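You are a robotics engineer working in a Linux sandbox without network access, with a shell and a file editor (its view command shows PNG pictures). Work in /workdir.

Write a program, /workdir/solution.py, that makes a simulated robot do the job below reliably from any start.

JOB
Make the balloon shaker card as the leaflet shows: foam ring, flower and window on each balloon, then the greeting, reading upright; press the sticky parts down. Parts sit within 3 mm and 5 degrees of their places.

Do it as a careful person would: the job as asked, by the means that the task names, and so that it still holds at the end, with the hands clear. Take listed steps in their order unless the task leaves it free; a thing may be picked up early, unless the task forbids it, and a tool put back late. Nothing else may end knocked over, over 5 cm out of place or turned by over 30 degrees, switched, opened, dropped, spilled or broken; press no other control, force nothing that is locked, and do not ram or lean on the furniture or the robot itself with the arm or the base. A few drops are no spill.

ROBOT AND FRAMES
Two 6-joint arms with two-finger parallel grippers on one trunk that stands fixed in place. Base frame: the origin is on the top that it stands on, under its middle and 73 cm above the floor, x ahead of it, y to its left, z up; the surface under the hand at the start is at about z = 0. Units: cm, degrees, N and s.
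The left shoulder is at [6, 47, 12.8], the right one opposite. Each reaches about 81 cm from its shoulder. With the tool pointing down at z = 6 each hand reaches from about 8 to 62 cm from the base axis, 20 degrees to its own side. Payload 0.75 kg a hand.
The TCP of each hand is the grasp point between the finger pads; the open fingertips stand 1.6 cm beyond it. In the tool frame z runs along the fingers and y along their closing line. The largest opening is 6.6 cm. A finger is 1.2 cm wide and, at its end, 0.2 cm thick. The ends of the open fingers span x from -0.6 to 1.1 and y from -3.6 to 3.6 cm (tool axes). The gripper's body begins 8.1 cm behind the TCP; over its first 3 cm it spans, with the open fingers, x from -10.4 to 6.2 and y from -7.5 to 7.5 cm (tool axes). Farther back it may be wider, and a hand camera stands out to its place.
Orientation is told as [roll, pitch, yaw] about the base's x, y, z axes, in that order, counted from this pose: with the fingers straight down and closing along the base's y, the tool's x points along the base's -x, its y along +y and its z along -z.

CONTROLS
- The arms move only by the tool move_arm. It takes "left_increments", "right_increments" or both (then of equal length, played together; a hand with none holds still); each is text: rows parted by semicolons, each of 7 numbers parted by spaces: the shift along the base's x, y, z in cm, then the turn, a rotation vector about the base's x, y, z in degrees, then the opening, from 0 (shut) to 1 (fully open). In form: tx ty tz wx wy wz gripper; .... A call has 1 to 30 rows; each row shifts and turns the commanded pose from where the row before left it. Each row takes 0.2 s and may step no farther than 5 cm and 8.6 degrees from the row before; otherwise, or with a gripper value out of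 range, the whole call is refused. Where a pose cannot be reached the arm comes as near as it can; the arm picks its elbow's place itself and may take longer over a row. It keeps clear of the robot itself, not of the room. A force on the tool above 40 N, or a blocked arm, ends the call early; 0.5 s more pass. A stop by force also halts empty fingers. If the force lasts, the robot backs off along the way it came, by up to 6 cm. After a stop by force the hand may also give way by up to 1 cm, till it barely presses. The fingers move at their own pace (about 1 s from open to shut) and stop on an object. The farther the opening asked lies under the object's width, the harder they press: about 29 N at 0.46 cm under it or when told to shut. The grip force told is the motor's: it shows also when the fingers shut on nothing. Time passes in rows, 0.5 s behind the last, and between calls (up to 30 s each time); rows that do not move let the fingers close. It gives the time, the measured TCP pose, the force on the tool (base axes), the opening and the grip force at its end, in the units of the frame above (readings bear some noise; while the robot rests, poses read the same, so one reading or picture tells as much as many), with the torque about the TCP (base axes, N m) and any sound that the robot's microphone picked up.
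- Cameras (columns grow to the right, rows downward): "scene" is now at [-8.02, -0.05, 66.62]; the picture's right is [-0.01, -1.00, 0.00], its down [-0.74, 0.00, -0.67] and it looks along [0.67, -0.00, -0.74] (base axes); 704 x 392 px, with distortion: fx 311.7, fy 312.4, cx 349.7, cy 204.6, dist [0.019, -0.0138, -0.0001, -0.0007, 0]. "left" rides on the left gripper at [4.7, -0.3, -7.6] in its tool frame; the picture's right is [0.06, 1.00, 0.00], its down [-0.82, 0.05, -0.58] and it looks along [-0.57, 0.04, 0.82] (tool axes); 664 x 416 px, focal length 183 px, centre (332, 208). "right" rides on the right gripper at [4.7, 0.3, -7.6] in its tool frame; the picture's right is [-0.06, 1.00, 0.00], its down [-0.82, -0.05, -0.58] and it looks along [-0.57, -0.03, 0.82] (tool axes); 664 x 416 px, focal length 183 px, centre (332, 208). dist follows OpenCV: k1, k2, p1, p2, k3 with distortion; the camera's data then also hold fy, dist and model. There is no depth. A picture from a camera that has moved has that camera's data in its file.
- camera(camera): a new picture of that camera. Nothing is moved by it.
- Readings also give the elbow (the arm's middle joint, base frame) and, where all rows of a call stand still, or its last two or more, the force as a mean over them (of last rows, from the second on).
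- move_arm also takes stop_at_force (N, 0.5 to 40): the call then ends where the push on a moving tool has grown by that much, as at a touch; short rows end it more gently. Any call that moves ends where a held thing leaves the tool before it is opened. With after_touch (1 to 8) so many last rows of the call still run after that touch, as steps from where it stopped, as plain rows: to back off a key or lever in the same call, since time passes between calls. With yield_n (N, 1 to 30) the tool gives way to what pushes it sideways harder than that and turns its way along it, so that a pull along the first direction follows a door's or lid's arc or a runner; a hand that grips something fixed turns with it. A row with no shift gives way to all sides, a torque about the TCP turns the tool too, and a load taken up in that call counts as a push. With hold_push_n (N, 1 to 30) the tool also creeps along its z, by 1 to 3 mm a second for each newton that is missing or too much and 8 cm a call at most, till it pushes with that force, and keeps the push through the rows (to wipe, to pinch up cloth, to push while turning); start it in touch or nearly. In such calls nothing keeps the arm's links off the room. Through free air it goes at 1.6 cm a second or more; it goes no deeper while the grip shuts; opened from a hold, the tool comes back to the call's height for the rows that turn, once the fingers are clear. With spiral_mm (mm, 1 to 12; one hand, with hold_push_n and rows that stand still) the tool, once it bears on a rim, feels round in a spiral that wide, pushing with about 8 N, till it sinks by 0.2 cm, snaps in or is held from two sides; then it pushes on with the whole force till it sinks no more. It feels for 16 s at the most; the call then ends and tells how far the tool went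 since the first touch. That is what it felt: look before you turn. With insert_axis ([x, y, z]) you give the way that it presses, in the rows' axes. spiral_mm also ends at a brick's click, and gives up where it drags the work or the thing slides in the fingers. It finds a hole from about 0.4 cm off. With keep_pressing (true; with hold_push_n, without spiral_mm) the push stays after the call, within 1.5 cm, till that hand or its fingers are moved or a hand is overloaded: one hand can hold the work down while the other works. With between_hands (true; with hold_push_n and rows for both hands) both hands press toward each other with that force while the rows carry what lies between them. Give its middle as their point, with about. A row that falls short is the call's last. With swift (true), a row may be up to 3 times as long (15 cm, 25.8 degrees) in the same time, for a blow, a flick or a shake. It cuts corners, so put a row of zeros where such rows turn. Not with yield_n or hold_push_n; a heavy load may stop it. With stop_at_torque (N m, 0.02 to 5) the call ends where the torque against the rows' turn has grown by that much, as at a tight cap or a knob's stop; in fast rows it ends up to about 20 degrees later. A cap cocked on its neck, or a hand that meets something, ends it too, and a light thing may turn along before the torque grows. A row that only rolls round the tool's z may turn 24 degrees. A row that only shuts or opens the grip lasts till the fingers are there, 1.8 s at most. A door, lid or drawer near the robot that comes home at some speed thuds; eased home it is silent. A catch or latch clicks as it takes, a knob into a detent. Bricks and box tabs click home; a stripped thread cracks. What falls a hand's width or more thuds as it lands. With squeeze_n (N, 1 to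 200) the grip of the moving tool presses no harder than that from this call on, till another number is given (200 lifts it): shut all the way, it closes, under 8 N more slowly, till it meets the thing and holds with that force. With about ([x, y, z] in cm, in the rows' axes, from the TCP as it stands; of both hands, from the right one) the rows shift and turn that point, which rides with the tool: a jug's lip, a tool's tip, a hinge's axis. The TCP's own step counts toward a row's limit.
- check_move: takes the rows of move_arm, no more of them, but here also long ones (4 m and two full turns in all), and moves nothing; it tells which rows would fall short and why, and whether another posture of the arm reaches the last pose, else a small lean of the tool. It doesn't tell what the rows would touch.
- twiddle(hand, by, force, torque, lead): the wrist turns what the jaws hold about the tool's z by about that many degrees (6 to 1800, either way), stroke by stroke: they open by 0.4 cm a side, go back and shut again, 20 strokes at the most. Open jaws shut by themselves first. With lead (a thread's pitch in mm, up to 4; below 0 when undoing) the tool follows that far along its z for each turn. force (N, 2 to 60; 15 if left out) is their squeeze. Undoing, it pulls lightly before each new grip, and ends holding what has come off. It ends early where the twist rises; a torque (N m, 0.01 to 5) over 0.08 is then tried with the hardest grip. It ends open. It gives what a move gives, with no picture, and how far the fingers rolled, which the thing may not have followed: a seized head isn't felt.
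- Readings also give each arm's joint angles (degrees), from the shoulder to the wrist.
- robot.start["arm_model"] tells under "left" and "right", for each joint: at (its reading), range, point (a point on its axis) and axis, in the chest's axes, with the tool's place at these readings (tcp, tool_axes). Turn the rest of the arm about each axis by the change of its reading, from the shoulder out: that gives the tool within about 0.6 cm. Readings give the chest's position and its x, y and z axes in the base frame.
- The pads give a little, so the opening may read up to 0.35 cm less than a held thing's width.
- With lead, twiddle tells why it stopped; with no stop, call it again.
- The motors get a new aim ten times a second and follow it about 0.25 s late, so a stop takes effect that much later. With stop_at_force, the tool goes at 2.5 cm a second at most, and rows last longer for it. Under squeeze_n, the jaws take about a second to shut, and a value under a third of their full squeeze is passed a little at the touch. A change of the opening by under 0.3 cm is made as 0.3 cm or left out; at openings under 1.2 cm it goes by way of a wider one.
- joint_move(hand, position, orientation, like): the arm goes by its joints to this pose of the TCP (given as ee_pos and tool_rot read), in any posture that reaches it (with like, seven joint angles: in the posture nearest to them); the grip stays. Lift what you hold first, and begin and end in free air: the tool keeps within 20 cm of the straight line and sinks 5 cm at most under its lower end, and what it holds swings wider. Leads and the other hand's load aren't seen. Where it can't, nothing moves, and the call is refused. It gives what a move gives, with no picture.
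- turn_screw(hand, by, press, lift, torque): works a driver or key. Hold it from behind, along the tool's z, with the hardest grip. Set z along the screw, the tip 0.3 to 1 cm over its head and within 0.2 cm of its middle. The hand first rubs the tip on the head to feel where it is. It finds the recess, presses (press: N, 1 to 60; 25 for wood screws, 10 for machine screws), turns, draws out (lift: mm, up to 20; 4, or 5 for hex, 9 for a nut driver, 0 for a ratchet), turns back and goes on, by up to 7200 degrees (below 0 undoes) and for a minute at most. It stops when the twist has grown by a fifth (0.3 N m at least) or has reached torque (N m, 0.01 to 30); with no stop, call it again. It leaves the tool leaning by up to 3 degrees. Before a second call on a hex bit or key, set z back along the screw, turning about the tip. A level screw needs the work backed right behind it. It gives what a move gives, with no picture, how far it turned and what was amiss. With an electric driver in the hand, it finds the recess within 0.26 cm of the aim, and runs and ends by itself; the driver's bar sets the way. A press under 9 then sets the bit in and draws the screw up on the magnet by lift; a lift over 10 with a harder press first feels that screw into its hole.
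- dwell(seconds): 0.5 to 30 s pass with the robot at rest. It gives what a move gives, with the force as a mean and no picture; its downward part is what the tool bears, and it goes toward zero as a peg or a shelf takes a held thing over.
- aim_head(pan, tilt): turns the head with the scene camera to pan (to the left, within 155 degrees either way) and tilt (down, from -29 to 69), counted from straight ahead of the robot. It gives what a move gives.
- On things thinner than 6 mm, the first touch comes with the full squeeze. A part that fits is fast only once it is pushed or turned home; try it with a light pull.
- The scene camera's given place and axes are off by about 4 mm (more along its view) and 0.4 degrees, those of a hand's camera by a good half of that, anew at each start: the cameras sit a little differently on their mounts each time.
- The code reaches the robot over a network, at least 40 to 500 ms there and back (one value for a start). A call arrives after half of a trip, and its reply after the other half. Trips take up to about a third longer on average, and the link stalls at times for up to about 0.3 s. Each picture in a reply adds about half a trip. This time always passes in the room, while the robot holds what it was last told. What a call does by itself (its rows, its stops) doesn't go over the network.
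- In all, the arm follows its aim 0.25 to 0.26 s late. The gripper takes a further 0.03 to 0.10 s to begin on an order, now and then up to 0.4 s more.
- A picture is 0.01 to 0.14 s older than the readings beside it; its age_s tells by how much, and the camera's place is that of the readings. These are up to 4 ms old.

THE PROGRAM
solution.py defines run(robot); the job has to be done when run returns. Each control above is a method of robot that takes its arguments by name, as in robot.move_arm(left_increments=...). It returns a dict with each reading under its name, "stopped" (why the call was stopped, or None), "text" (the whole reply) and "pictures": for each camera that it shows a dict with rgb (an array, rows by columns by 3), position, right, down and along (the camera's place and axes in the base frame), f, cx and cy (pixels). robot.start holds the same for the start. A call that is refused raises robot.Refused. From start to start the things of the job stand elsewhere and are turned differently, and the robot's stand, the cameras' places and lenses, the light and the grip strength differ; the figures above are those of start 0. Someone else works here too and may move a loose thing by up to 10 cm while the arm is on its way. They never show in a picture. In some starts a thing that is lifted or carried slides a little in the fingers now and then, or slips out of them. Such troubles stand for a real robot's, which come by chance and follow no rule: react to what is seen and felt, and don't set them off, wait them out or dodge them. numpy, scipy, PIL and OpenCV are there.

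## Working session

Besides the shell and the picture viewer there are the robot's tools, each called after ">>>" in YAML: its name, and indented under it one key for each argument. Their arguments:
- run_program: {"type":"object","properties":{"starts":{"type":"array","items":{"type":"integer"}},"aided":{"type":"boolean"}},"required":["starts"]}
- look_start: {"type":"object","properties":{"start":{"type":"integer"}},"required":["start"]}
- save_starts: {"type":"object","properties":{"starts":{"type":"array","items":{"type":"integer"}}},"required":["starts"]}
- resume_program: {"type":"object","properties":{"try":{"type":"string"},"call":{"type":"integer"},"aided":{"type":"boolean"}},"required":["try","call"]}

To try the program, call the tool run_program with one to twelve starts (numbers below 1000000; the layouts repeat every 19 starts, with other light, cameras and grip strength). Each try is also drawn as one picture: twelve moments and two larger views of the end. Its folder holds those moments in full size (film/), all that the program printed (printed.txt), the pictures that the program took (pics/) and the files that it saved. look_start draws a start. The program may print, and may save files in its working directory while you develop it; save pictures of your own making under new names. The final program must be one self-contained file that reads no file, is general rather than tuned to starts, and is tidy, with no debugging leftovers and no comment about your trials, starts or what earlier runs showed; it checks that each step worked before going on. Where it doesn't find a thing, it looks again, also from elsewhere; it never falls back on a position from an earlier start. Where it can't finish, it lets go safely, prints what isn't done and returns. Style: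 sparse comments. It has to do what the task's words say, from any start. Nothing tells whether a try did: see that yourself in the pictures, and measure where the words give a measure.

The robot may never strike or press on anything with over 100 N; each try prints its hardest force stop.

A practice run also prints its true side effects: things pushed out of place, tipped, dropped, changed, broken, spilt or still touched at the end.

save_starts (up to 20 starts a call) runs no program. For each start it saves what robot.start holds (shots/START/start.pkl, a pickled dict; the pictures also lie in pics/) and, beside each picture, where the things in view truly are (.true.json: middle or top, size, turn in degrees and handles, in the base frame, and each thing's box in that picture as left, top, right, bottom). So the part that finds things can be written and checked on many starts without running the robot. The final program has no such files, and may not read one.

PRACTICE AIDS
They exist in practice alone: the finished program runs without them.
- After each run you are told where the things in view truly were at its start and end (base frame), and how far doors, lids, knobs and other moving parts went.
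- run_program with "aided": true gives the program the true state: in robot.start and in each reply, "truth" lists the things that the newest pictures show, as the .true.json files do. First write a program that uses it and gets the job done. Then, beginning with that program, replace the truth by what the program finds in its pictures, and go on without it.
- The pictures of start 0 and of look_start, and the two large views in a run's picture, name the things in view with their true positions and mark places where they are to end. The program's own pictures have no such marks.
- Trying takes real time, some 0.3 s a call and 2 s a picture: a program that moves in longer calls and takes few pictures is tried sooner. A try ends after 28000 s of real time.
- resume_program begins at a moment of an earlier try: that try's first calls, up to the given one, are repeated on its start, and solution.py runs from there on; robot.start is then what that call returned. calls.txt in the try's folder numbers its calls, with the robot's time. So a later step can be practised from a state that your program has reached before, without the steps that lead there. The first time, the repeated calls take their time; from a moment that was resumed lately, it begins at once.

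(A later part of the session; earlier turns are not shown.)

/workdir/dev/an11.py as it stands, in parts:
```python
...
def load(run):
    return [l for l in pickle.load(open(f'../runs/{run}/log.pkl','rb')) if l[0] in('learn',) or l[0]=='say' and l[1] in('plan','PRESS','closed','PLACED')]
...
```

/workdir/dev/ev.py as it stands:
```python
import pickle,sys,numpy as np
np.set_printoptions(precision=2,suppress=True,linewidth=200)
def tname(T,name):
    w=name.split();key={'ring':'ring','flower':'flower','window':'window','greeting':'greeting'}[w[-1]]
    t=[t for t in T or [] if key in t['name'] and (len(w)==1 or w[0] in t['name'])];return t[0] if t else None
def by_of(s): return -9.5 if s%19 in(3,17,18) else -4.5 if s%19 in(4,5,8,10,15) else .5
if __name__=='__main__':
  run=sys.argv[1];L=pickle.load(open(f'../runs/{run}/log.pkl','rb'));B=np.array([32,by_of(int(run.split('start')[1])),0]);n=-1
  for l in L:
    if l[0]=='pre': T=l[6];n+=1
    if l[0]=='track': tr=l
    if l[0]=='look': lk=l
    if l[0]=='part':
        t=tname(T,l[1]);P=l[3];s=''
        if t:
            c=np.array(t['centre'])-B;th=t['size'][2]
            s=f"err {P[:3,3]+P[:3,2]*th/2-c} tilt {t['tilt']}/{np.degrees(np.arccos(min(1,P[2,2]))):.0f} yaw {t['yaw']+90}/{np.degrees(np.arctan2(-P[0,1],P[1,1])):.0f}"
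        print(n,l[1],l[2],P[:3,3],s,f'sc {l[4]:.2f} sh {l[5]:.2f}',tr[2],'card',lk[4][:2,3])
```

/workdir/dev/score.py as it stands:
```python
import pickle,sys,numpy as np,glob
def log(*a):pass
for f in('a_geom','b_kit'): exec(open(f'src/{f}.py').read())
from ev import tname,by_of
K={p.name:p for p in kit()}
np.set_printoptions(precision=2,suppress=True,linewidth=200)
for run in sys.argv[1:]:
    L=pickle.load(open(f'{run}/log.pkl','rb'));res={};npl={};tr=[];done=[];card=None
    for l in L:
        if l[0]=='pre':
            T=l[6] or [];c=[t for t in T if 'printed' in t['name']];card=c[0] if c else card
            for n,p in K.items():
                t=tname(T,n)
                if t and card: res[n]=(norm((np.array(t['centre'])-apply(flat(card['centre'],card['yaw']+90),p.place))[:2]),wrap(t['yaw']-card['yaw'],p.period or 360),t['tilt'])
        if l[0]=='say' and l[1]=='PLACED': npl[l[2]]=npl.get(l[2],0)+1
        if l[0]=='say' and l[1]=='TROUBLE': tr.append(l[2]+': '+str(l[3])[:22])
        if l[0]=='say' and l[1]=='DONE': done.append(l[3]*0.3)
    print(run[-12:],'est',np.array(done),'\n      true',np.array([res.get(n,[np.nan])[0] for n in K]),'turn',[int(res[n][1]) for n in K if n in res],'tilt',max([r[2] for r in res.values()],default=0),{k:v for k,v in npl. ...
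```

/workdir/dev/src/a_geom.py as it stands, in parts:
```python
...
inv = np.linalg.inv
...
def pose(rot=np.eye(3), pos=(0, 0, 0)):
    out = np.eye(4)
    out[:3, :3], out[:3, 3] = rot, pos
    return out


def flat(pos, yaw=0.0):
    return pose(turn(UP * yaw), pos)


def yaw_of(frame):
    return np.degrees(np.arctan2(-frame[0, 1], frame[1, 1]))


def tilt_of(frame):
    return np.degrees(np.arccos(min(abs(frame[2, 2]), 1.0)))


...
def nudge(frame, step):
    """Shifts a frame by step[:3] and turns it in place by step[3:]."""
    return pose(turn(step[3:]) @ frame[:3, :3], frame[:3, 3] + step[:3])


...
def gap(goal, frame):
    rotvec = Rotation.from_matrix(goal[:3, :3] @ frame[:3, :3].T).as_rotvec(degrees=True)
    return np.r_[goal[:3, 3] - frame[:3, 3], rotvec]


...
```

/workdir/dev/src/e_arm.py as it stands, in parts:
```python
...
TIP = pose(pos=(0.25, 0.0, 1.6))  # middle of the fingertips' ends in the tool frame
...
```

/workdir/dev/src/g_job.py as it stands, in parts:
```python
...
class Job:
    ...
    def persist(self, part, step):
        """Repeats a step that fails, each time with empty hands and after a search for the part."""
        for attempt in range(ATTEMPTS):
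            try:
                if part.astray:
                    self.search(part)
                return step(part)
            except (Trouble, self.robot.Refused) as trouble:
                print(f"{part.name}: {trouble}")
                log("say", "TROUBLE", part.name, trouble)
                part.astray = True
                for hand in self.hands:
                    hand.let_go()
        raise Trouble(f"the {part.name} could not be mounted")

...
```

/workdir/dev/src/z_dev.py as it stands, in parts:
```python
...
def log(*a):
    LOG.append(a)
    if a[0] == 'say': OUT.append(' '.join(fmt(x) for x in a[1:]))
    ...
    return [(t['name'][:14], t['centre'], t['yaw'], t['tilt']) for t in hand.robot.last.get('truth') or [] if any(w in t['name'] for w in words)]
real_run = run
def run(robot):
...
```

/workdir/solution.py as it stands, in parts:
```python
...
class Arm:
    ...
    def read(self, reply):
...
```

>>> run_program:
  starts: [101,102,103,104]
  aided: true

```text
start 101: the program crashed; ended at 1059 s after 547 calls; force stops 0; side effects: none; picture: runs/026_start101/film.png
truly, at the start (base frame, cm): large sticky foam ring middle [33.5, 15.5, 2.9], turned -90.0 degrees; gold flower charm middle [25.5, 31.0, 2.8], turned -90.0 degrees; pink balloon window middle [33.5, -23.0, 2.7], turned -90.0 degrees; medium sticky foam ring middle [25.5, -14.5, 2.9], turned -90.0 degrees; purple flower charm middle [33.5, -30.0, 2.8], turned -90.0 degrees; teal balloon window middle [33.5, 24.0, 2.7], turned -90.0 degrees; small sticky foam ring middle [25.5, 23.0, 2.9], turned -90.0 degrees; red flower charm middle [33.5, 31.0, 2.8], turned -90.0 degrees; orange balloon window middle [33.5, -14.5, 2.7], turned -90.0 degrees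; blue greeting strip middle [25.5, -25.7, 2.8], turned -90.0 degrees; printed balloon card middle [29.2, 0.5, 1.8], turned -90.0 degrees; shaker card board middle [32.0, 0.5, 1.4], turned -90.0 degrees; shaker card leaflet middle [60.3, -2.6, 13.3], turned -92.0 degrees
truly, at the end (base frame, cm): large sticky foam ring middle [31.2, 5.8, 2.1], turned -89.0 degrees; gold flower charm middle [31.1, 5.9, 2.0], turned -90.0 degrees; pink balloon window middle [33.5, -23.0, 2.7], turned -90.0 degrees; medium sticky foam ring middle [32.1, -0.3, 2.1], turned -87.0 degrees; purple flower charm middle [33.1, -27.1, 1.9], turned -88.0 degrees; teal balloon window middle [33.5, 24.0, 2.7], turned -90.0 degrees; small sticky foam ring middle [30.6, -5.3, 2.1], turned -86.0 degrees; red flower charm middle [33.5, 31.0, 2.8], turned -90.0 degrees; orange balloon window middle [33.5, -14.5, 2.7], turned -90.0 degrees; blue greeting strip middle [25.5, -25.7, 2.8], turned -90.0 degrees; yellow t-shirt middle [33.5, 51.6, 2.8], its own corners (two of the hem, then the upper outer ends) [[39.8, 49.8, 0.2], [36.9, 58.5, 0.2], [33.9, 61.2, 0.1], [37.9, 43.4, 0.1]], the middle of its top edge [23.5, 53.7, 0.2], 21% lying open
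large ring: it has slipped from the fingers
medium ring: it has slipped from the fingers
small ring: it has slipped from the fingers
small ring: it has slipped from the fingers
gold flower: it has slipped from the fingers
purple flower: it has slipped from the fingers
purple flower: it is not where it was expected
purple flower: it is not where it was expected
purple flower: it is not where it was expected
purple flower: it is not where it was expected
purple flower: it is nowhere to be seen
purple flower: it is not where it was expected
Stopped: the purple flower could not be mounted
Not in place: purple flower, red flower, pink window, teal window, orange window, greeting
Traceback (most recent call last):
  File "solution.py", line 1347, in run
    pickle.dump(LOG, open('log.pkl', 'wb')); pickle.dump(CKPT, open('ckpt.pkl', 'wb')); open('say.txt', 'w').write('\n'.join(OUT) + '\n')
    ~~~~~~~~~~~^^^^^^^^^^^^^^^^^^^^^^^^^^^^
_pickle.PicklingError: Can't pickle <class '<run_path>.Trouble'>: import of module '<run_path>' failed

start 102: the program crashed; ended at 1854 s after 847 calls; force stops 0; side effects: none; picture: runs/026_start102/film.png
truly, at the start (base frame, cm): large sticky foam ring middle [33.5, 15.5, 2.9], turned -90.0 degrees; gold flower charm middle [25.5, 31.0, 2.8], turned -90.0 degrees; pink balloon window middle [33.5, -23.0, 2.7], turned -90.0 degrees; medium sticky foam ring middle [25.5, -14.5, 2.9], turned -90.0 degrees; purple flower charm middle [33.5, -30.0, 2.8], turned -90.0 degrees; teal balloon window middle [33.5, 24.0, 2.7], turned -90.0 degrees; small sticky foam ring middle [25.5, 23.0, 2.9], turned -90.0 degrees; red flower charm middle [33.5, 31.0, 2.8], turned -90.0 degrees; orange balloon window middle [33.5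, -14.5, 2.7], turned -90.0 degrees; blue greeting strip middle [25.5, -25.7, 2.8], turned -90.0 degrees; printed balloon card middle [29.2, 0.5, 1.8], turned -90.0 degrees; shaker card board middle [32.0, 0.5, 1.4], turned -90.0 degrees; shaker card leaflet middle [59.3, 6.2, 13.3], turned -91.0 degrees
truly, at the end (base frame, cm): large sticky foam ring middle [31.1, 5.8, 2.1], turned -92.0 degrees; gold flower charm middle [31.2, 5.8, 2.0], turned -91.0 degrees; pink balloon window middle [31.2, 5.7, 2.4], turned -87.0 degrees; medium sticky foam ring middle [32.1, -0.2, 2.1], turned -87.0 degrees; purple flower charm middle [32.1, -0.1, 2.0], turned -90.0 degrees; teal balloon window middle [32.1, -0.3, 2.4], turned -96.0 degrees; small sticky foam ring middle [31.1, -5.7, 2.1], turned -49.0 degrees; orange balloon window middle [30.7, -5.2, 2.4], turned -86.0 degrees; blue greeting strip middle [24.8, 0.4, 2.0], turned -90.0 degrees; yellow t-shirt middle [33.5, 51.6, 2.8], its own corners (two of the hem, then the upper outer ends) [[39.8, 49.8, 0.2], [36.9, 58.5, 0.2], [33.9, 61.2, 0.1], [37.9, 43.4, 0.1]], the middle of its top edge [23.5, 53.7, 0.2], 21% lying open
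large ring: it has slipped from the fingers
large ring: it is not where it was expected
large ring: it has slipped from the fingers
medium ring: it has slipped from the fingers
small ring: it has slipped from the fingers
gold flower: it has slipped from the fingers
gold flower: it is not where it was expected
purple flower: it has slipped from the fingers
red flower: it has slipped from the fingers
red flower: it is not where it was expected
pink window: it has slipped from the fingers
teal window: it has slipped from the fingers
orange window: it has slipped from the fingers
greeting: it has slipped from the fingers
The card is finished.
Traceback (most recent call last):
  File "solution.py", line 1347, in run
    pickle.dump(LOG, open('log.pkl', 'wb')); pickle.dump(CKPT, open('ckpt.pkl', 'wb')); open('say.txt', 'w').write('\n'.join(OUT) + '\n')
    ~~~~~~~~~~~^^^^^^^^^^^^^^^^^^^^^^^^^^^^
_pickle.PicklingError: Can't pickle <class '<run_path>.Trouble'>: import of module '<run_path>' failed

start 103: the program crashed; ended at 1534 s after 746 calls; force stops 0; side effects: none; picture: runs/026_start103/film.png
truly, at the start (base frame, cm): large sticky foam ring middle [33.5, 10.5, 2.9], turned -90.0 degrees; gold flower charm middle [25.5, 26.0, 2.8], turned -90.0 degrees; pink balloon window middle [33.5, -28.0, 2.7], turned -90.0 degrees; medium sticky foam ring middle [25.5, -19.5, 2.9], turned -90.0 degrees; purple flower charm middle [33.5, -35.0, 2.8], turned -90.0 degrees; teal balloon window middle [33.5, 19.0, 2.7], turned -90.0 degrees; small sticky foam ring middle [25.5, 18.0, 2.9], turned -90.0 degrees; red flower charm middle [33.5, 26.0, 2.8], turned -90.0 degrees; orange balloon window middle [33.5, -19.5, 2.7], turned -90.0 degrees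; blue greeting strip middle [25.5, -30.7, 2.8], turned -90.0 degrees; printed balloon card middle [29.2, -4.5, 1.8], turned -90.0 degrees; shaker card board middle [32.0, -4.5, 1.4], turned -90.0 degrees; shaker card leaflet middle [59.0, -6.6, 13.3], turned -97.0 degrees
truly, at the end (base frame, cm): large sticky foam ring middle [24.5, -1.3, 2.1], turned -44.0 degrees; gold flower charm middle [24.7, -1.2, 2.0], turned -91.0 degrees; pink balloon window middle [24.5, -1.4, 2.4], turned -41.0 degrees; medium sticky foam ring middle [29.5, -4.7, 2.1], turned -43.0 degrees; purple flower charm middle [29.8, -4.7, 2.0], turned -46.0 degrees; teal balloon window middle [29.4, -5.0, 2.4], turned -45.0 degrees; small sticky foam ring middle [32.2, -9.3, 2.1], turned -44.0 degrees; red flower charm middle [32.3, -9.5, 2.0], turned 45.0 degrees; orange balloon window middle [29.7, -12.7, 1.9], turned -87.0 degrees; blue greeting strip middle [25.5, -30.7, 2.8], turned -90.0 degrees; yellow t-shirt middle [33.5, 46.6, 2.8], its own corners (two of the hem, then the upper outer ends) [[39.8, 44.8, 0.2], [36.9, 53.5, 0.2], [33.9, 56.2, 0.1], [37.9, 38.4, 0.1]], the middle of its top edge [23.5, 48.7, 0.2], 21% lying open; printed balloon card middle [27.0, -6.5, 1.8], turned -43.0 degrees; shaker card board middle [32.0, -4.5, 1.4], turned -90.0 degrees
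large ring: it has slipped from the fingers
medium ring: it has slipped from the fingers
medium ring: it has slipped from the fingers
medium ring: it has slipped from the fingers
small ring: it has slipped from the fingers
gold flower: it has slipped from the fingers
purple flower: it has slipped from the fingers
red flower: it has slipped from the fingers
pink window: it has slipped from the fingers
teal window: it has slipped from the fingers
orange window: it has slipped from the fingers
orange window: the fingers have missed it
orange window: it has slipped from the fingers
orange window: it has slipped from the fingers
orange window: the fingers have missed it
orange window: it has slipped from the fingers
orange window: it has slipped from the fingers
Stopped: the orange window could not be mounted
Not in place: orange window, greeting
Traceback (most recent call last):
  File "solution.py", line 1347, in run
    pickle.dump(LOG, open('log.pkl', 'wb')); pickle.dump(CKPT, open('ckpt.pkl', 'wb')); open('say.txt', 'w').write('\n'.join(OUT) + '\n')
    ~~~~~~~~~~~^^^^^^^^^^^^^^^^^^^^^^^^^^^^
_pickle.PicklingError: Can't pickle <class '<run_path>.Trouble'>: import of module '<run_path>' failed

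start 104: the program crashed; ended at 1928 s after 793 calls; force stops 0; side effects: none; picture: runs/026_start104/film.png
truly, at the start (base frame, cm): large sticky foam ring middle [33.5, 15.5, 2.9], turned -90.0 degrees; gold flower charm middle [25.5, 31.0, 2.8], turned -90.0 degrees; pink balloon window middle [33.5, -23.0, 2.7], turned -90.0 degrees; medium sticky foam ring middle [25.5, -14.5, 2.9], turned -90.0 degrees; purple flower charm middle [33.5, -30.0, 2.8], turned -90.0 degrees; teal balloon window middle [33.5, 24.0, 2.7], turned -90.0 degrees; small sticky foam ring middle [25.5, 23.0, 2.9], turned -90.0 degrees; red flower charm middle [33.5, 31.0, 2.8], turned -90.0 degrees; orange balloon window middle [33.5, -14.5, 2.7], turned -90.0 degrees; blue greeting strip middle [25.5, -25.7, 2.8], turned -90.0 degrees; printed balloon card middle [29.2, 0.5, 1.8], turned -90.0 degrees; shaker card board middle [32.0, 0.5, 1.4], turned -90.0 degrees; shaker card leaflet middle [59.8, 0.5, 13.3], turned -85.0 degrees
truly, at the end (base frame, cm): large sticky foam ring middle [31.2, 6.3, 2.3], turned -90.0 degrees; gold flower charm middle [31.1, 6.2, 2.2], turned -135.0 degrees; pink balloon window middle [31.2, 6.3, 2.6], turned -89.0 degrees; medium sticky foam ring middle [32.1, 0.1, 2.2], turned -87.0 degrees; purple flower charm middle [32.1, 0.2, 2.1], turned -90.0 degrees; teal balloon window middle [32.2, 0.2, 2.5], turned -93.0 degrees; small sticky foam ring middle [30.7, -4.9, 2.1], turned -91.0 degrees; red flower charm middle [30.7, -4.9, 2.0], turned -46.0 degrees; orange balloon window middle [30.7, -4.9, 2.4], turned -89.0 degrees; blue greeting strip middle [24.8, 1.0, 2.1], turned 90.0 degrees; yellow t-shirt middle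 [33.5, 51.6, 2.8], its own corners (two of the hem, then the upper outer ends) [[39.8, 49.8, 0.2], [36.9, 58.5, 0.2], [33.9, 61.2, 0.1], [37.9, 43.4, 0.1]], the middle of its top edge [23.5, 53.7, 0.2], 21% lying open; printed balloon card middle [29.2, 1.0, 1.9], turned -90.0 degrees
large ring: it has slipped from the fingers
medium ring: it has slipped from the fingers
small ring: it has slipped from the fingers
gold flower: it has slipped from the fingers
purple flower: it has slipped from the fingers
red flower: it has slipped from the fingers
pink window: it has slipped from the fingers
teal window: it has slipped from the fingers
orange window: it has slipped from the fingers
greeting: it has slipped from the fingers
The card is finished.
Traceback (most recent call last):
  File "solution.py", line 1347, in run
    pickle.dump(LOG, open('log.pkl', 'wb')); pickle.dump(CKPT, open('ckpt.pkl', 'wb')); open('say.txt', 'w').write('\n'.join(OUT) + '\n')
    ~~~~~~~~~~~^^^^^^^^^^^^^^^^^^^^^^^^^^^^
_pickle.PicklingError: Can't pickle <class '<run_path>.Trouble'>: import of module '<run_path>' failed
```

```bash
cd /workdir/dev; sed -i 's/log("say", "TROUBLE", part.name, trouble)/log("say", "TROUBLE", part.name, str(trouble))/' src/g_job.py; python3 - <<'E'
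s=open('src/z_dev.py').read()
s=s.replace("real_run = run","real_print = print\ndef print(*a):\n    if os.path.exists('/workdir/dev/EXP.py') or ':' not in a[0] or a[0][0].isupper(): real_print(*a)\nreal_run = run")
open('src/z_dev.py','w').write(s)
E
cat src/[a-z]_*.py > ../solution.py; rm -rf ../runs/00* ../runs/01[0-7]*; df -h /workdir | tail -1; nproc
```

```text
/dev/vda        252G  3.1G   79G   4% /
2
```

>>> run_program:
  starts: [101,102,103,104]
  aided: true

```text
start 101: the program ran to its end; ended at 1062 s after 557 calls; force stops 0; side effects: none; picture: runs/027_start101/film.png
truly, at the start (base frame, cm): large sticky foam ring middle [33.5, 15.5, 2.9], turned -90.0 degrees; gold flower charm middle [25.5, 31.0, 2.8], turned -90.0 degrees; pink balloon window middle [33.5, -23.0, 2.7], turned -90.0 degrees; medium sticky foam ring middle [25.5, -14.5, 2.9], turned -90.0 degrees; purple flower charm middle [33.5, -30.0, 2.8], turned -90.0 degrees; teal balloon window middle [33.5, 24.0, 2.7], turned -90.0 degrees; small sticky foam ring middle [25.5, 23.0, 2.9], turned -90.0 degrees; red flower charm middle [33.5, 31.0, 2.8], turned -90.0 degrees; orange balloon window middle [33.5, -14.5, 2.7], turned -90.0 degrees; blue greeting strip middle [25.5, -25.7, 2.8], turned -90.0 degrees; printed balloon card middle [29.2, 0.5, 1.8], turned -90.0 degrees; shaker card board middle [32.0, 0.5, 1.4], turned -90.0 degrees; shaker card leaflet middle [60.3, -2.6, 13.3], turned -92.0 degrees
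truly, at the end (base frame, cm): large sticky foam ring middle [31.1, 5.8, 2.1], turned -89.0 degrees; gold flower charm middle [31.1, 5.9, 2.0], turned -90.0 degrees; pink balloon window middle [33.5, -23.0, 2.7], turned -90.0 degrees; medium sticky foam ring middle [32.1, -0.3, 2.1], turned -86.0 degrees; purple flower charm middle [33.0, -27.1, 1.9], turned -96.0 degrees; teal balloon window middle [33.5, 24.0, 2.7], turned -90.0 degrees; small sticky foam ring middle [30.7, -5.4, 2.1], turned -92.0 degrees; red flower charm middle [33.5, 31.0, 2.8], turned -90.0 degrees; orange balloon window middle [33.5, -14.5, 2.7], turned -90.0 degrees; blue greeting strip middle [25.5, -25.7, 2.8], turned -90.0 degrees; yellow t-shirt middle [33.5, 51.6, 2.8], its own corners (two of the hem, then the upper outer ends) [[39.8, 49.8, 0.2], [36.9, 58.5, 0.2], [33.9, 61.2, 0.1], [37.9, 43.4, 0.1]], the middle of its top edge [23.5, 53.7, 0.2], 21% lying open
Stopped: the purple flower could not be mounted
Not in place: purple flower, red flower, pink window, teal window, orange window, greeting

start 102: the program ran to its end; ended at 1950 s after 885 calls; force stops 0; side effects: none; picture: runs/027_start102/film.png
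truly, at the start (base frame, cm): large sticky foam ring middle [33.5, 15.5, 2.9], turned -90.0 degrees; gold flower charm middle [25.5, 31.0, 2.8], turned -90.0 degrees; pink balloon window middle [33.5, -23.0, 2.7], turned -90.0 degrees; medium sticky foam ring middle [25.5, -14.5, 2.9], turned -90.0 degrees; purple flower charm middle [33.5, -30.0, 2.8], turned -90.0 degrees; teal balloon window middle [33.5, 24.0, 2.7], turned -90.0 degrees; small sticky foam ring middle [25.5, 23.0, 2.9], turned -90.0 degrees; red flower charm middle [33.5, 31.0, 2.8], turned -90.0 degrees; orange balloon window middle [33.5, -14.5, 2.7], turned -90.0 degrees; blue greeting strip middle [25.5, -25.7, 2.8], turned -90.0 degrees; printed balloon card middle [29.2, 0.5, 1.8], turned -90.0 degrees; shaker card board middle [32.0, 0.5, 1.4], turned -90.0 degrees; shaker card leaflet middle [59.3, 6.2, 13.3], turned -91.0 degrees
truly, at the end (base frame, cm): gold flower charm middle [31.1, 5.8, 2.0], turned -90.0 degrees; pink balloon window middle [31.2, 5.7, 2.4], turned -87.0 degrees; medium sticky foam ring middle [32.2, -0.2, 2.1], turned -88.0 degrees; purple flower charm middle [32.2, -0.3, 2.0], turned -91.0 degrees; teal balloon window middle [32.2, -0.4, 2.4], turned -95.0 degrees; red flower charm middle [30.6, -5.4, 2.0], turned -90.0 degrees; orange balloon window middle [30.6, -5.4, 2.4], turned -45.0 degrees; blue greeting strip middle [24.8, 0.5, 2.0], turned -90.0 degrees; yellow t-shirt middle [33.5, 51.6, 2.8], its own corners (two of the hem, then the upper outer ends) [[39.8, 49.8, 0.2], [36.9, 58.5, 0.2], [33.9, 61.2, 0.1], [37.9, 43.4, 0.1]], the middle of its top edge [23.5, 53.7, 0.2], 21% lying open
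The card is finished.

start 103: the program ran to its end; ended at 1514 s after 737 calls; force stops 0; side effects: none; picture: runs/027_start103/film.png
truly, at the start (base frame, cm): large sticky foam ring middle [33.5, 10.5, 2.9], turned -90.0 degrees; gold flower charm middle [25.5, 26.0, 2.8], turned -90.0 degrees; pink balloon window middle [33.5, -28.0, 2.7], turned -90.0 degrees; medium sticky foam ring middle [25.5, -19.5, 2.9], turned -90.0 degrees; purple flower charm middle [33.5, -35.0, 2.8], turned -90.0 degrees; teal balloon window middle [33.5, 19.0, 2.7], turned -90.0 degrees; small sticky foam ring middle [25.5, 18.0, 2.9], turned -90.0 degrees; red flower charm middle [33.5, 26.0, 2.8], turned -90.0 degrees; orange balloon window middle [33.5, -19.5, 2.7], turned -90.0 degrees; blue greeting strip middle [25.5, -30.7, 2.8], turned -90.0 degrees; printed balloon card middle [29.2, -4.5, 1.8], turned -90.0 degrees; shaker card board middle [32.0, -4.5, 1.4], turned -90.0 degrees; shaker card leaflet middle [59.0, -6.6, 13.3], turned -97.0 degrees
truly, at the end (base frame, cm): large sticky foam ring middle [31.2, 0.8, 2.1], turned -91.0 degrees; gold flower charm middle [31.1, 0.9, 2.0], turned -90.0 degrees; pink balloon window middle [31.2, 0.7, 2.4], turned -87.0 degrees; medium sticky foam ring middle [32.0, -5.3, 2.1], turned -90.0 degrees; purple flower charm middle [32.0, -5.2, 2.0], turned -90.0 degrees; teal balloon window middle [32.0, -5.3, 2.4], turned -136.0 degrees; small sticky foam ring middle [30.7, -10.4, 2.1], turned -91.0 degrees; red flower charm middle [30.6, -10.4, 2.0], turned -91.0 degrees; orange balloon window middle [30.7, -10.3, 2.4], turned -88.0 degrees; blue greeting strip middle [24.8, -4.5, 2.0],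 turned -91.0 degrees; yellow t-shirt middle [33.5, 46.6, 2.8], its own corners (two of the hem, then the upper outer ends) [[39.8, 44.8, 0.2], [36.9, 53.5, 0.2], [33.9, 56.2, 0.1], [37.9, 38.4, 0.1]], the middle of its top edge [23.5, 48.7, 0.2], 21% lying open; printed balloon card middle [29.2, -4.5, 1.8], turned -90.0 degrees; shaker card board middle [32.0, -4.5, 1.4], turned -90.0 degrees
The card is finished.

start 104: the program ran to its end; ended at 2096 s after 872 calls; force stops 0; side effects: none; picture: runs/027_start104/film.png
truly, at the start (base frame, cm): large sticky foam ring middle [33.5, 15.5, 2.9], turned -90.0 degrees; gold flower charm middle [25.5, 31.0, 2.8], turned -90.0 degrees; pink balloon window middle [33.5, -23.0, 2.7], turned -90.0 degrees; medium sticky foam ring middle [25.5, -14.5, 2.9], turned -90.0 degrees; purple flower charm middle [33.5, -30.0, 2.8], turned -90.0 degrees; teal balloon window middle [33.5, 24.0, 2.7], turned -90.0 degrees; small sticky foam ring middle [25.5, 23.0, 2.9], turned -90.0 degrees; red flower charm middle [33.5, 31.0, 2.8], turned -90.0 degrees; orange balloon window middle [33.5, -14.5, 2.7], turned -90.0 degrees; blue greeting strip middle [25.5, -25.7, 2.8], turned -90.0 degrees; printed balloon card middle [29.2, 0.5, 1.8], turned -90.0 degrees; shaker card board middle [32.0, 0.5, 1.4], turned -90.0 degrees; shaker card leaflet middle [59.8, 0.5, 13.3], turned -85.0 degrees
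truly, at the end (base frame, cm): large sticky foam ring middle [31.1, 5.8, 2.1], turned -91.0 degrees; gold flower charm middle [31.2, 5.9, 2.0], turned -135.0 degrees; pink balloon window middle [31.2, 5.8, 2.4], turned -89.0 degrees; medium sticky foam ring middle [32.1, -0.2, 2.1], turned -87.0 degrees; purple flower charm middle [32.1, -0.2, 2.0], turned -89.0 degrees; teal balloon window middle [32.1, -0.2, 2.4], turned -80.0 degrees; small sticky foam ring middle [30.7, -5.4, 2.1], turned -94.0 degrees; red flower charm middle [30.7, -5.5, 2.0], turned -90.0 degrees; orange balloon window middle [31.5, -8.2, 2.2], turned -83.0 degrees; blue greeting strip middle [25.5, -25.7, 2.8], turned -90.0 degrees; yellow t-shirt middle [33.5, 51.6, 2.8], its own corners (two of the hem, then the upper outer ends) [[39.8, 49.8, 0.2], [36.9, 58.5, 0.2], [33.9, 61.2, 0.1], [37.9, 43.4, 0.1]], the middle of its top edge [23.5, 53.7, 0.2], 21% lying open
Stopped: the orange window could not be mounted
Not in place: orange window, greeting
```

```bash
cd /workdir/dev; python3 score.py ../runs/027*
```

```text
027_start101 est [0.06 0.03 0.06 0.15] 
      true [ 0.1   0.1   0.1   0.14 26.92 36.41 28.89 24.24  9.62 26.21] turn [1, 4, -2, 0, -6, 0, 0, 0, 0, 0] tilt 0 {} ['large ring: it has slipped from th', 'medium ring: it has slipped from th', 'small ring: it has slipped from th', 'gold flower: it has slipped from th', 'purple flower: it has slipped from th', 'purple flower: it is not where it was', 'purple flower: it is not where it was', 'purple flower: it is nowhere to be se', 'purple flower: it is not where it was', 'purple flower: it is not where it was', 'purple flower: it is not where it was']
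027_start102 est [0.05 0.14 0.02 0.1  0.07 0.14 0.08 0.21 0.11 0.07] 
      true [0.   0.1  0.   0.1  0.14 0.14 0.1  0.22 0.14 0.  ] turn [-1, 2, -1, 0, -1, 0, 3, -5, 45, 0] tilt 0 {} ['large ring: it is not where it was', 'large ring: it has slipped from th', 'medium ring: it has slipped from th', 'small ring: it has slipped from th', 'gold flower: it has slipped from th', 'purple flower: it has slipped from th', 'red flower: it has slipped from th', 'red flower: the fingers have misse', 'pink window: it has slipped from th', 'teal window: it has slipped from th', 'orange window: it has slipped from th', 'orange window: it has slipped from th', 'orange window: it has slipped from th', 'orange window: it has slipped from th', 'orange window: it has slipped from th', 'greeting: it has slipped from th']
027_start103 est [0.07 0.11 0.07 0.04 0.06 0.07 0.1  0.08 0.02 0.19] 
      true [0.   0.14 0.1  0.14 0.1  0.14 0.1  0.14 0.   0.  ] turn [-1, 0, -1, 0, 0, -1, 3, -46, 2, -1] tilt 0 {} ['large ring: it has slipped from th', 'medium ring: it has slipped from th', 'medium ring: it has slipped from th', 'small ring: it has slipped from th', 'small ring: it has slipped from th', 'small ring: it has slipped from th', 'gold flower: it has slipped from th', 'purple flower: it has slipped from th', 'red flower: it has slipped from th', 'pink window: it has slipped from th', 'teal window: it has slipped from th', 'orange window: it has slipped from th', 'greeting: it has slipped from th']
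027_start104 est [0.01 0.02 0.15 0.03 0.07 0.18 0.02 0.05] 
      true [ 0.1   0.    0.1   0.1   0.    0.1   0.1   0.    3.16 26.21] turn [-1, 3, -4, 0, 1, 0, 1, 9, 2, 0] tilt 12 {} ['large ring: it has slipped from th', 'medium ring: it has slipped from th', 'small ring: it has slipped from th', 'small ring: it has slipped from th', 'gold flower: it has slipped from th', 'gold flower: the fingers have misse', 'gold flower: it has slipped from th', 'gold flower: it has slipped from th', 'purple flower: it has slipped from th', 'red flower: it has slipped from th', 'pink window: it has slipped from th', 'teal window: it has slipped from th', 'orange window: it has slipped from th', 'orange window: it has slipped from th', 'orange window: the fingers have misse', 'orange window: it has slipped from th', 'orange window: it has slipped from th', 'orange window: it has slipped from th', 'orange window: the fingers have misse']
```

```bash
cd /workdir/runs; for r in 025* 026* 027*; do echo $r $(ls $r/pics | grep -c png) $(grep -c camera $r/calls.txt) $(wc -l < $r/calls.txt) $(stat -c %y $r/calls.txt | cut -c12-19) $(ls -tr $r/pics | head -1 | xargs -I{} stat -c %y $r/pics/{} | cut -c12-19) $(du -sh $r | cut -f1); done; ls -l --time-style=full-iso 025*/pics | grep png | sed -n 1,24p | awk '{print $7,$9}' | cut -c1-8,19-; for r in 019* 020* 021* 024*; do echo $r $(wc -l < $r/calls.txt) $(stat -c %y $r/calls.txt | cut -c12-19); done; uptime
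```

```text
025_start14 98 95 444 00:00:00 00:00:00 119M
026_start101 135 132 547 00:00:00 00:00:00 60M
026_start102 203 200 847 00:00:00 00:00:00 84M
026_start103 175 172 746 00:00:00 00:00:00 85M
026_start104 178 175 793 00:00:00 00:00:00 74M
027_start101 139 136 557 00:00:00 00:00:00 153M
027_start102 203 200 885 00:00:00 00:00:00 244M
027_start103 176 173 737 00:00:00 00:00:00 224M
027_start104 195 192 872 00:00:00 00:00:00 234M
00:00:00 000_left.png
00:00:00 000_right.png
00:00:00 000_scene.png
00:00:00 005_scene.png
00:00:00 009_left.png
00:00:00 013_left.png
00:00:00 015_left.png
00:00:00 026_left.png
00:00:00 028_left.png
00:00:00 032_left.png
00:00:00 036_left.png
00:00:00 040_left.png
00:00:00 045_left.png
00:00:00 057_left.png
00:00:00 068_left.png
00:00:00 076_right.png
00:00:00 079_right.png
00:00:00 082_right.png
00:00:00 090_right.png
00:00:00 092_right.png
00:00:00 096_right.png
00:00:00 098_right.png
00:00:00 102_right.png
00:00:00 106_right.png
019_start10 397 00:00:00
019_start11 427 00:00:00
019_start12 416 00:00:00
019_start3 397 00:00:00
019_start8 372 00:00:00
019_start9 412 00:00:00
020_start13 414 00:00:00
020_start17 432 00:00:00
021_start13 42 00:00:00
024_start13 113 00:00:00
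 20:00:06 up 11:14,  0 users,  load average: 0.02, 0.01, 0.00
```

```bash
cd /workdir/dev; cat > trace.py <<'E'
import pickle,sys,numpy as np
from ev import tname,by_of
np.set_printoptions(precision=2,suppress=True,linewidth=200)
def fmt(x): return f'{x:.2f}' if isinstance(x,float) else str(x)
run=sys.argv[1];L=pickle.load(open(f'../runs/{run}/log.pkl','rb'));B=np.array([32,by_of(int(run.split('start')[1])),0]);n=-1;on=False
lim=int(sys.argv[3]) if len(sys.argv)>3 else 999
for l in L:
    if l[0]=='pre': T=l[6];n+=1
    if l[0]=='say' and l[1].startswith('=='): on=sys.argv[2] in l[1] and 'press' not in l[1]
    if not on or lim<=0: continue
    if l[0]=='say' and 'settle' not in l[1]: print('   ',*map(fmt,l[1:]));lim-=1
    if l[0]=='move' and l[3]['stopped']: print('    stop',l[3]['stopped'][:60])
    if l[0]=='part':
        t=tname(T,l[1]);P=l[3];s='';lim-=1
        c=[c for c in T or [] if 'printed' in c['name']]
        if t: s=f"err {P[:3,3]+P[:3,2]*t['size'][2]/2-(np.array(t['centre'])-B)} tilt {t['tilt']}/{np.degrees(np.arccos(min(1,P[2,2]))):.0f} yaw {t['yaw']+90}/{np.degrees(np.arctan2(-P[0,1],P[1,1])):.0f}"
        print(n,l[2],P[:3,3],s,f'sh {l[5]:.2f}','CARD %s'%c[0]['centre'] if c and c[0]['centre'][2]>1.85 else '')
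E
python3 trace.py 027_start101 "purple" 22; python3 trace.py 027_start104 "orange" 60
```

```text
    == mount purple flower 294
    plan purple flower right 67.50 0.00 -0.00 [0.   0.   0.07] 3.70 0.00 1
70 lie [  1.52 -30.48   2.6 ] err [ 0.02  0.02 -0.05] tilt 0/0 yaw 0.0/0 sh 1.00 
71 lie [  1.52 -30.47   2.6 ] err [ 0.02  0.03 -0.05] tilt 0/0 yaw 0.0/0 sh 0.93 
    closed 2.44
72 held [  1.27 -30.62   6.  ] err [-0.03 -0.03  0.05] tilt 0/2 yaw 1.0/1 sh 0.98 
    DROPPED purple flower [  1.   -27.38   5.99]
73 held [ 0.53 -1.11  5.5 ] err [-0.48 26.49  3.75] tilt 0/1 yaw -6.0/0 sh 0.00 
    TROUBLE purple flower it has slipped from the fingers
    == search purple flower 314
    search purple flower [ 0.53 -1.11  5.5 ] 0.30 False
    search purple flower [ 0.72 -6.98  4.92] 0.30 False
    search purple flower [  0.92 -12.86   4.34] 0.30 False
    search purple flower [  1.12 -18.73   3.76] 0.30 False
    search purple flower [  1.32 -24.61   3.18] 0.63 [  1.02 -27.57   2.2 ]
79 astray [  1.02 -27.72   2.2 ] err [ 0.02 -0.12  0.45] tilt 0/0 yaw -6.0/-0 sh 0.00 
    TROUBLE purple flower it is not where it was expected
    == search purple flower 332
    search purple flower [  1.02 -27.57   2.2 ] 0.30 False
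    search purple flower [  0.8  -27.4    2.15] 0.30 False
    search purple flower [ -6.8  -24.6    2.15] 0.30 False
    search purple flower [ -6.8  -28.     2.15] 0.30 False
    == mount orange window 704
    plan orange window right 67.50 0.00 0.04 [ 0.    0.   -0.17] 5.40 0.00 1
156 lie [  1.5 -15.    2.6] err [ 0.   -0.   -0.05] tilt 0/0 yaw 0.0/-0 sh 0.83 
157 lie [  1.5 -15.    2.6] err [ 0.   -0.   -0.05] tilt 0/0 yaw 0.0/-0 sh 0.78 
    closed 4.12
158 held [  1.59 -14.93   6.35] err [-0.01  0.07 -0.  ] tilt 0/0 yaw 0.0/68 sh 0.62 
    DROPPED orange window [  0.95 -13.05   6.26]
159 held [-1.54 -5.89  6.1 ] err [-2.54  7.11  3.65] tilt 21/0 yaw 2.0/67 sh 0.04 
    TROUBLE orange window it has slipped from the fingers
    == search orange window 723
    search orange window [-1.49 -5.76  6.1 ] 0.30 False
    search orange window [  0.01 -10.38   4.35] 0.98 [  0.94 -12.95   2.48]
162 astray [  0.95 -12.95   2.48] err [-0.05  0.07  0.02] tilt 21/21 yaw 2.0/-5 sh 0.99 
    == mount orange window 731
    plan orange window right 67.50 0.00 -0.07 [-0.1  -0.23 -0.14] 4.90 0.00 6
163 astray [  0.94 -12.95   2.48] err [-0.06  0.07  0.02] tilt 21/21 yaw 2.0/-4 sh 1.00 
164 astray [  0.94 -12.95   2.47] err [-0.07  0.06  0.02] tilt 21/20 yaw 2.0/-4 sh 0.87 
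    closed 4.12
165 held [  0.82 -12.78   6.09] err [-0.08  0.04  0.03] tilt 19/21 yaw 5.0/73 sh 0.59 
    stop stopped in row 9 (right hand): the held thing left the tool;
166 held [-1.07 -6.77  5.98] err [-0.87  2.44  3.93] tilt 10/4 yaw 2.0/71 sh 0.14 
    TROUBLE orange window it has slipped from the fingers
    == search orange window 745
    search orange window [-1.1  -6.89  5.97] 0.95 [-0.26 -9.21  2.07]
168 astray [-0.24 -9.2   2.06] err [-0.04 -0.01  0.01] tilt 10/10 yaw 2.0/-2 sh 0.98 
    == mount orange window 750
    plan orange window right 90.00 0.00 -0.06 [ 0.    0.   -0.12] 5.40 0.00 10
169 astray [-0.25 -9.22  2.11] err [-0.05 -0.03  0.06] tilt 10/12 yaw 2.0/-0 sh 0.94 
170 astray [-0.24 -9.2   2.06] err [-0.04 -0.01  0.01] tilt 10/10 yaw 2.0/-2 sh 0.80 
    closed 2.44
    TROUBLE orange window the fingers have missed it
    == search orange window 776
    search orange window [-0.24 -9.2   2.06] 1.00 [-1.02 -9.31  2.05]
172 astray [-1.02 -9.3   2.05] err [-0.02 -0.01  0.  ] tilt 10/10 yaw 5.0/-1 sh 1.00 
    == mount orange window 782
    plan orange window right 67.50 0.00 -0.06 [ 0.1   0.23 -0.12] 5.40 0.00 2
173 astray [-1.01 -9.3   2.06] err [-0.01 -0.01  0.01] tilt 10/10 yaw 5.0/-1 sh 1.00 
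174 astray [-1.02 -9.3   2.05] err [-0.02 -0.01  0.  ] tilt 10/10 yaw 5.0/-0 sh 0.91 
    closed 4.12
    stop stopped in row 6 (right hand): the held thing left the tool;
175 held [-1.18 -9.85  3.38] err [-0.18 -0.36  1.33] tilt 10/10 yaw 5.0/68 sh 0.21 
    TROUBLE orange window it has slipped from the fingers
    == search orange window 799
    search orange window [-1.03 -9.51  3.42] 1.00 [-1.04 -9.46  2.04]
177 astray [-1.04 -9.45  2.04] err [-0.04  0.04 -0.01] tilt 10/10 yaw 5.0/-1 sh 1.00 
    == mount orange window 805
    plan orange window right 67.50 0.00 -0.06 [ 0.1   0.23 -0.11] 5.40 0.00 2
178 astray [-1.04 -9.45  2.04] err [-0.04  0.04 -0.01] tilt 10/10 yaw 5.0/-1 sh 1.00 
179 astray [-1.03 -9.45  2.04] err [-0.03  0.04 -0.01] tilt 10/10 yaw 5.0/-0 sh 0.93 
    closed 4.12
    stop stopped in row 6 (right hand): the held thing left the tool;
180 held [-0.93 -9.64  4.08] err [0.07 0.05 2.03] tilt 9/10 yaw 5.0/68 sh 0.05 
    TROUBLE orange window it has slipped from the fingers
    == search orange window 818
    search orange window [-0.84 -9.44  4.1 ] 1.00 [-0.97 -9.68  2.02]
182 astray [-0.97 -9.68  2.02] err [ 0.03  0.01 -0.03] tilt 9/9 yaw 5.0/-1 sh 1.00 
    == mount orange window 824
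    plan orange window right 67.50 0.00 -0.07 [ 0.1   0.23 -0.11] 5.40 0.00 2
183 astray [-0.97 -9.68  2.02] err [ 0.03  0.02 -0.03] tilt 9/9 yaw 5.0/-1 sh 1.00 
184 astray [-0.97 -9.68  2.02] err [ 0.03  0.01 -0.03] tilt 9/9 yaw 5.0/-0 sh 0.92 
    closed 4.12
185 held [-0.81 -9.75  6.07] err [-0.01  0.04  0.02] tilt 10/9 yaw 4.0/68 sh 0.59 
    stop stopped in row 7 (right hand): the held thing left the tool;
186 held [-1.39 -6.08  5.98] err [-0.69  2.82  3.83] tilt 12/2 yaw 2.0/67 sh 0.06 
```

```bash
cd /workdir/dev; cat > picks.py <<'E'
import pickle,sys,numpy as np
def log(*a):pass
for f in('a_geom','b_kit'): exec(open(f'src/{f}.py').read())
from ev import tname,by_of
np.set_printoptions(precision=2,suppress=True,linewidth=200)
DOWN=np.diag([-1.,1,-1]);TIP=pose(pos=(.25,0,1.6))
def end(r,s): return pose(Rotation.from_euler('xyz',r[s+'_tool_rot'],degrees=True).as_matrix()@DOWN,r[s+'_ee_pos'])@TIP
rows=[]
for run in sys.argv[2:]:
    L=pickle.load(open(f'{run}/log.pkl','rb'));cur=None
    for l in L:
        if l[0]=='move': mv=l
        if l[0]=='look': tip=l[2];e0=end(mv[3],mv[1])
        if l[0]=='part': P=l[3];name=l[1];how=l[2]
        if l[0]=='say' and l[1]=='closed' and sys.argv[1] in name:
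            t=nudge(tip,gap(end(mv[3],mv[1]),e0));rel=inv(P)@t;ax=flat((0,0,0),yaw_of(rel))[:3,:3]
            cur=[run[-7:],name,how,'tilt %.0f'%tilt_of(P),'rel',rel[:3,3]@ax,'roll %.1f'%np.degrees(rel[2,1]),'w',l[2],'F',mv[3][mv[1]+'_wrist_force'][2]];rows.append(cur)
        if l[0]=='say' and l[1] in('DROPPED','TROUBLE','PLACED') and cur: cur.append(l[1]+(' '+l[3][:18] if l[1]=='TROUBLE' else ''));cur=None
for r in rows:
    if r[2]=='astray' or 'TROUBLE' in r[-1] or r[5][2]>-0.12 and 'win' in r[1]: print(*r)
E
python3 picks.py window ../runs/027* ../runs/025* ../runs/020* ../runs/019*; python3 picks.py flower ../runs/027*;  python3 picks.py ring ../runs/027*;  python3 picks.py greet ../runs/027*
```

```text
tart102 pink window astray tilt 0 rel [ 0.02  0.02 -0.22] roll 0.1 w 5.75 F 0.3 PLACED
tart102 teal window astray tilt 22 rel [ 0.05  0.03 -0.2 ] roll -3.2 w 4.91 F 0.9 PLACED
tart102 orange window lie tilt 0 rel [ 0.38 -0.05  0.22] roll 0.2 w 4.11 F -0.1 TROUBLE it has slipped fro
tart102 orange window astray tilt 0 rel [0.05 0.02 0.12] roll -0.0 w 4.08 F 0.7 TROUBLE it has slipped fro
tart102 orange window astray tilt 1 rel [ 0.57  0.07 -0.03] roll 0.3 w 4.16 F 0.5 DROPPED
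tart102 orange window astray tilt 15 rel [ 0.05 -0.01 -0.06] roll -1.7 w 4.16 F 0.2 TROUBLE it has slipped fro
tart102 orange window astray tilt 0 rel [-0.02 -0.06 -0.06] roll 0.1 w 4.11 F 0.5 TROUBLE it has slipped fro
tart102 orange window astray tilt 0 rel [-0.12  0.08 -0.08] roll 0.4 w 4.13 F -1.2 PLACED
tart103 pink window lie tilt 0 rel [-0.09  0.03 -0.11] roll 0.1 w 5.73 F 0.2 DROPPED
tart103 pink window astray tilt 13 rel [-0.13 -0.03 -0.09] roll -0.5 w 5.71 F 0.4 PLACED
tart103 teal window astray tilt 2 rel [ 0.08 -0.05 -0.16] roll 0.7 w 4.91 F 0.6 PLACED
tart103 orange window astray tilt 13 rel [ 0.3  -0.03 -0.05] roll 0.1 w 4.13 F 0.1 PLACED
tart104 pink window lie tilt 0 rel [ 0.17 -0.04 -0.11] roll -0.1 w 5.74 F -0.6 DROPPED
tart104 pink window astray tilt 0 rel [ 0.26 -0.03 -0.06] roll -0.6 w 5.71 F 0.5 PLACED
tart104 teal window lie tilt 0 rel [-0.15  0.29 -0.07] roll 0.4 w 4.93 F 0.9 DROPPED
tart104 teal window astray tilt 2 rel [-0.02 -0.   -0.23] roll -0.1 w 4.93 F -0.1 PLACED
tart104 orange window astray tilt 20 rel [-0.16  0.02 -0.09] roll -1.8 w 4.12 F 0.7 TROUBLE it has slipped fro
tart104 orange window astray tilt 10 rel [-0.19 -0.07  0.15] roll -1.5 w 2.44 F 5.2 TROUBLE the fingers have m
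tart104 orange window astray tilt 10 rel [0.34 0.01 0.02] roll 0.0 w 4.12 F 0.0 TROUBLE it has slipped fro
tart104 orange window astray tilt 10 rel [ 0.32 -0.05 -0.04] roll -0.8 w 4.12 F 0.9 TROUBLE it has slipped fro
tart104 orange window astray tilt 9 rel [ 0.32 -0.02 -0.05] roll -0.8 w 4.12 F 0.2 TROUBLE it has slipped fro
tart104 orange window astray tilt 11 rel [0.1  0.15 0.01] roll 1.0 w 3.13 F 2.0 TROUBLE the fingers have m
start13 orange window lie tilt 0 rel [ 0.04 -0.02 -0.1 ] roll -0.2 w 4.12 F 0.2 PLACED
start17 teal window lie tilt 0 rel [ 0.37  0.01 -0.07] roll -0.2 w 4.92 F 0.7 PLACED
start17 orange window lie tilt 0 rel [ 0.04 -0.08 -0.12] roll -0.4 w 4.12 F -1.1 PLACED
start12 teal window lie tilt 0 rel [ 0.04 -0.04 -0.1 ] roll -0.1 w 4.93 F -0.1 PLACED
start12 orange window lie tilt 0 rel [-0.03 -0.03 -0.12] roll 0.0 w 4.14 F 0.5 PLACED
_start3 teal window lie tilt 0 rel [ 0.33 -0.04 -0.04] roll 0.3 w 4.88 F 0.4 PLACED
_start8 teal window lie tilt 0 rel [ 0.06  0.02 -0.01] roll 0.1 w 4.93 F 0.2 PLACED
tart101 gold flower astray tilt 1 rel [-0.01  0.1   0.34] roll -1.1 w 3.13 F 1.5 PLACED
tart102 gold flower astray tilt 0 rel [0.1  0.13 0.25] roll 0.6 w 3.12 F 1.0 PLACED
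tart102 purple flower astray tilt 27 rel [-0.02  0.04  0.01] roll -1.2 w 2.44 F 0.4 PLACED
tart102 red flower astray tilt 0 rel [0.42 0.05 0.56] roll 0.1 w 0.0 F 1.5 TROUBLE the fingers have m
tart102 red flower astray tilt 0 rel [ 0.55 -0.01  0.4 ] roll -0.3 w 1.74 F 1.5 PLACED
tart103 gold flower astray tilt 0 rel [ 0.09 -0.02  0.29] roll -1.2 w 3.11 F -0.1 PLACED
tart103 purple flower astray tilt 0 rel [ 0.12 -0.03  0.16] roll -0.2 w 2.44 F -0.3 PLACED
tart103 red flower astray tilt 2 rel [ 0.04 -0.07  0.12] roll -0.1 w 1.74 F -0.2 PLACED
tart104 gold flower astray tilt 6 rel [ 0.38 -0.28  0.3 ] roll -5.6 w 1.42 F 16.5 TROUBLE the fingers have m
tart104 gold flower astray tilt 3 rel [-0.11 -0.12  0.31] roll 0.9 w 3.13 F -0.6 TROUBLE it has slipped fro
tart104 gold flower astray tilt 0 rel [0.42 0.1  0.42] roll 0.4 w 3.02 F 7.6 TROUBLE it has slipped fro
tart104 gold flower astray tilt 0 rel [0.34 0.07 0.28] roll -1.1 w 3.13 F 0.8 PLACED
tart104 purple flower astray tilt 26 rel [-0.28 -0.01  0.15] roll 0.7 w 2.44 F 0.0 PLACED
tart104 red flower astray tilt 0 rel [0.11 0.11 0.11] roll 0.4 w 1.74 F 0.0 PLACED
tart101 large ring lie tilt 0 rel [-0.08 -0.02  0.12] roll 0.2 w 5.27 F -1.6 TROUBLE it has slipped fro
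tart101 large ring astray tilt 3 rel [0.04 0.03 0.15] roll 0.3 w 5.29 F -1.7 PLACED
tart101 medium ring astray tilt 2 rel [0.05 0.01 0.16] roll 0.1 w 4.51 F 0.5 PLACED
tart101 small ring lie tilt 0 rel [ 0.12 -0.1   0.12] roll -0.0 w 3.76 F 0.0 TROUBLE it has slipped fro
tart101 small ring astray tilt 9 rel [ 0.17 -0.07  0.28] roll -0.2 w 3.72 F -0.6 PLACED
tart102 large ring astray tilt 2 rel [-0.01  0.05  0.21] roll 2.0 w 5.54 F -0.2 DROPPED
tart102 large ring astray tilt 7 rel [-0.    0.04  0.14] roll -0.2 w 5.3 F -0.6 PLACED
tart102 medium ring astray tilt 0 rel [-0.08 -0.07  0.21] roll -0.5 w 4.5 F 1.7 PLACED
tart102 small ring astray tilt 3 rel [ 0.11 -0.07  0.23] roll -0.3 w 3.77 F 0.4 PLACED
tart103 medium ring astray tilt 0 rel [-0.03  0.03  0.1 ] roll 0.2 w 4.52 F -0.2 TROUBLE it has slipped fro
tart103 medium ring astray tilt 0 rel [0.07 0.16 0.24] roll -0.8 w 4.52 F -0.4 PLACED
tart103 small ring astray tilt 10 rel [ 0.06 -0.08  0.05] roll -0.2 w 3.77 F -0.9 TROUBLE it has slipped fro
tart103 small ring astray tilt 10 rel [ 0.07 -0.03  0.14] roll -0.0 w 3.78 F -0.4 TROUBLE it has slipped fro
tart103 small ring astray tilt 10 rel [ 0.08 -0.12  0.18] roll -0.2 w 3.78 F -0.9 PLACED
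tart104 large ring astray tilt 10 rel [-0.08 -0.08  0.12] roll -1.8 w 5.25 F -3.0 PLACED
tart104 medium ring astray tilt 19 rel [ 0.01 -0.07  0.16] roll 0.2 w 4.76 F 0.9 PLACED
tart104 small ring lie tilt 0 rel [ 0.11 -0.07  0.16] roll -0.0 w 3.71 F -0.2 TROUBLE it has slipped fro
tart104 small ring astray tilt 7 rel [ 0.18 -0.07  0.26] roll 0.2 w 3.74 F -0.1 DROPPED
tart104 small ring astray tilt 11 rel [0.23 0.13 0.23] roll 0.5 w 3.71 F -0.5 PLACED
tart102 greeting astray tilt 9 rel [-0.05  0.04  0.09] roll 0.0 w 1.77 F 0.8 PLACED
tart103 greeting astray tilt 0 rel [0.09 0.03 0.15] roll 1.7 w 1.75 F 0.5 PLACED
```

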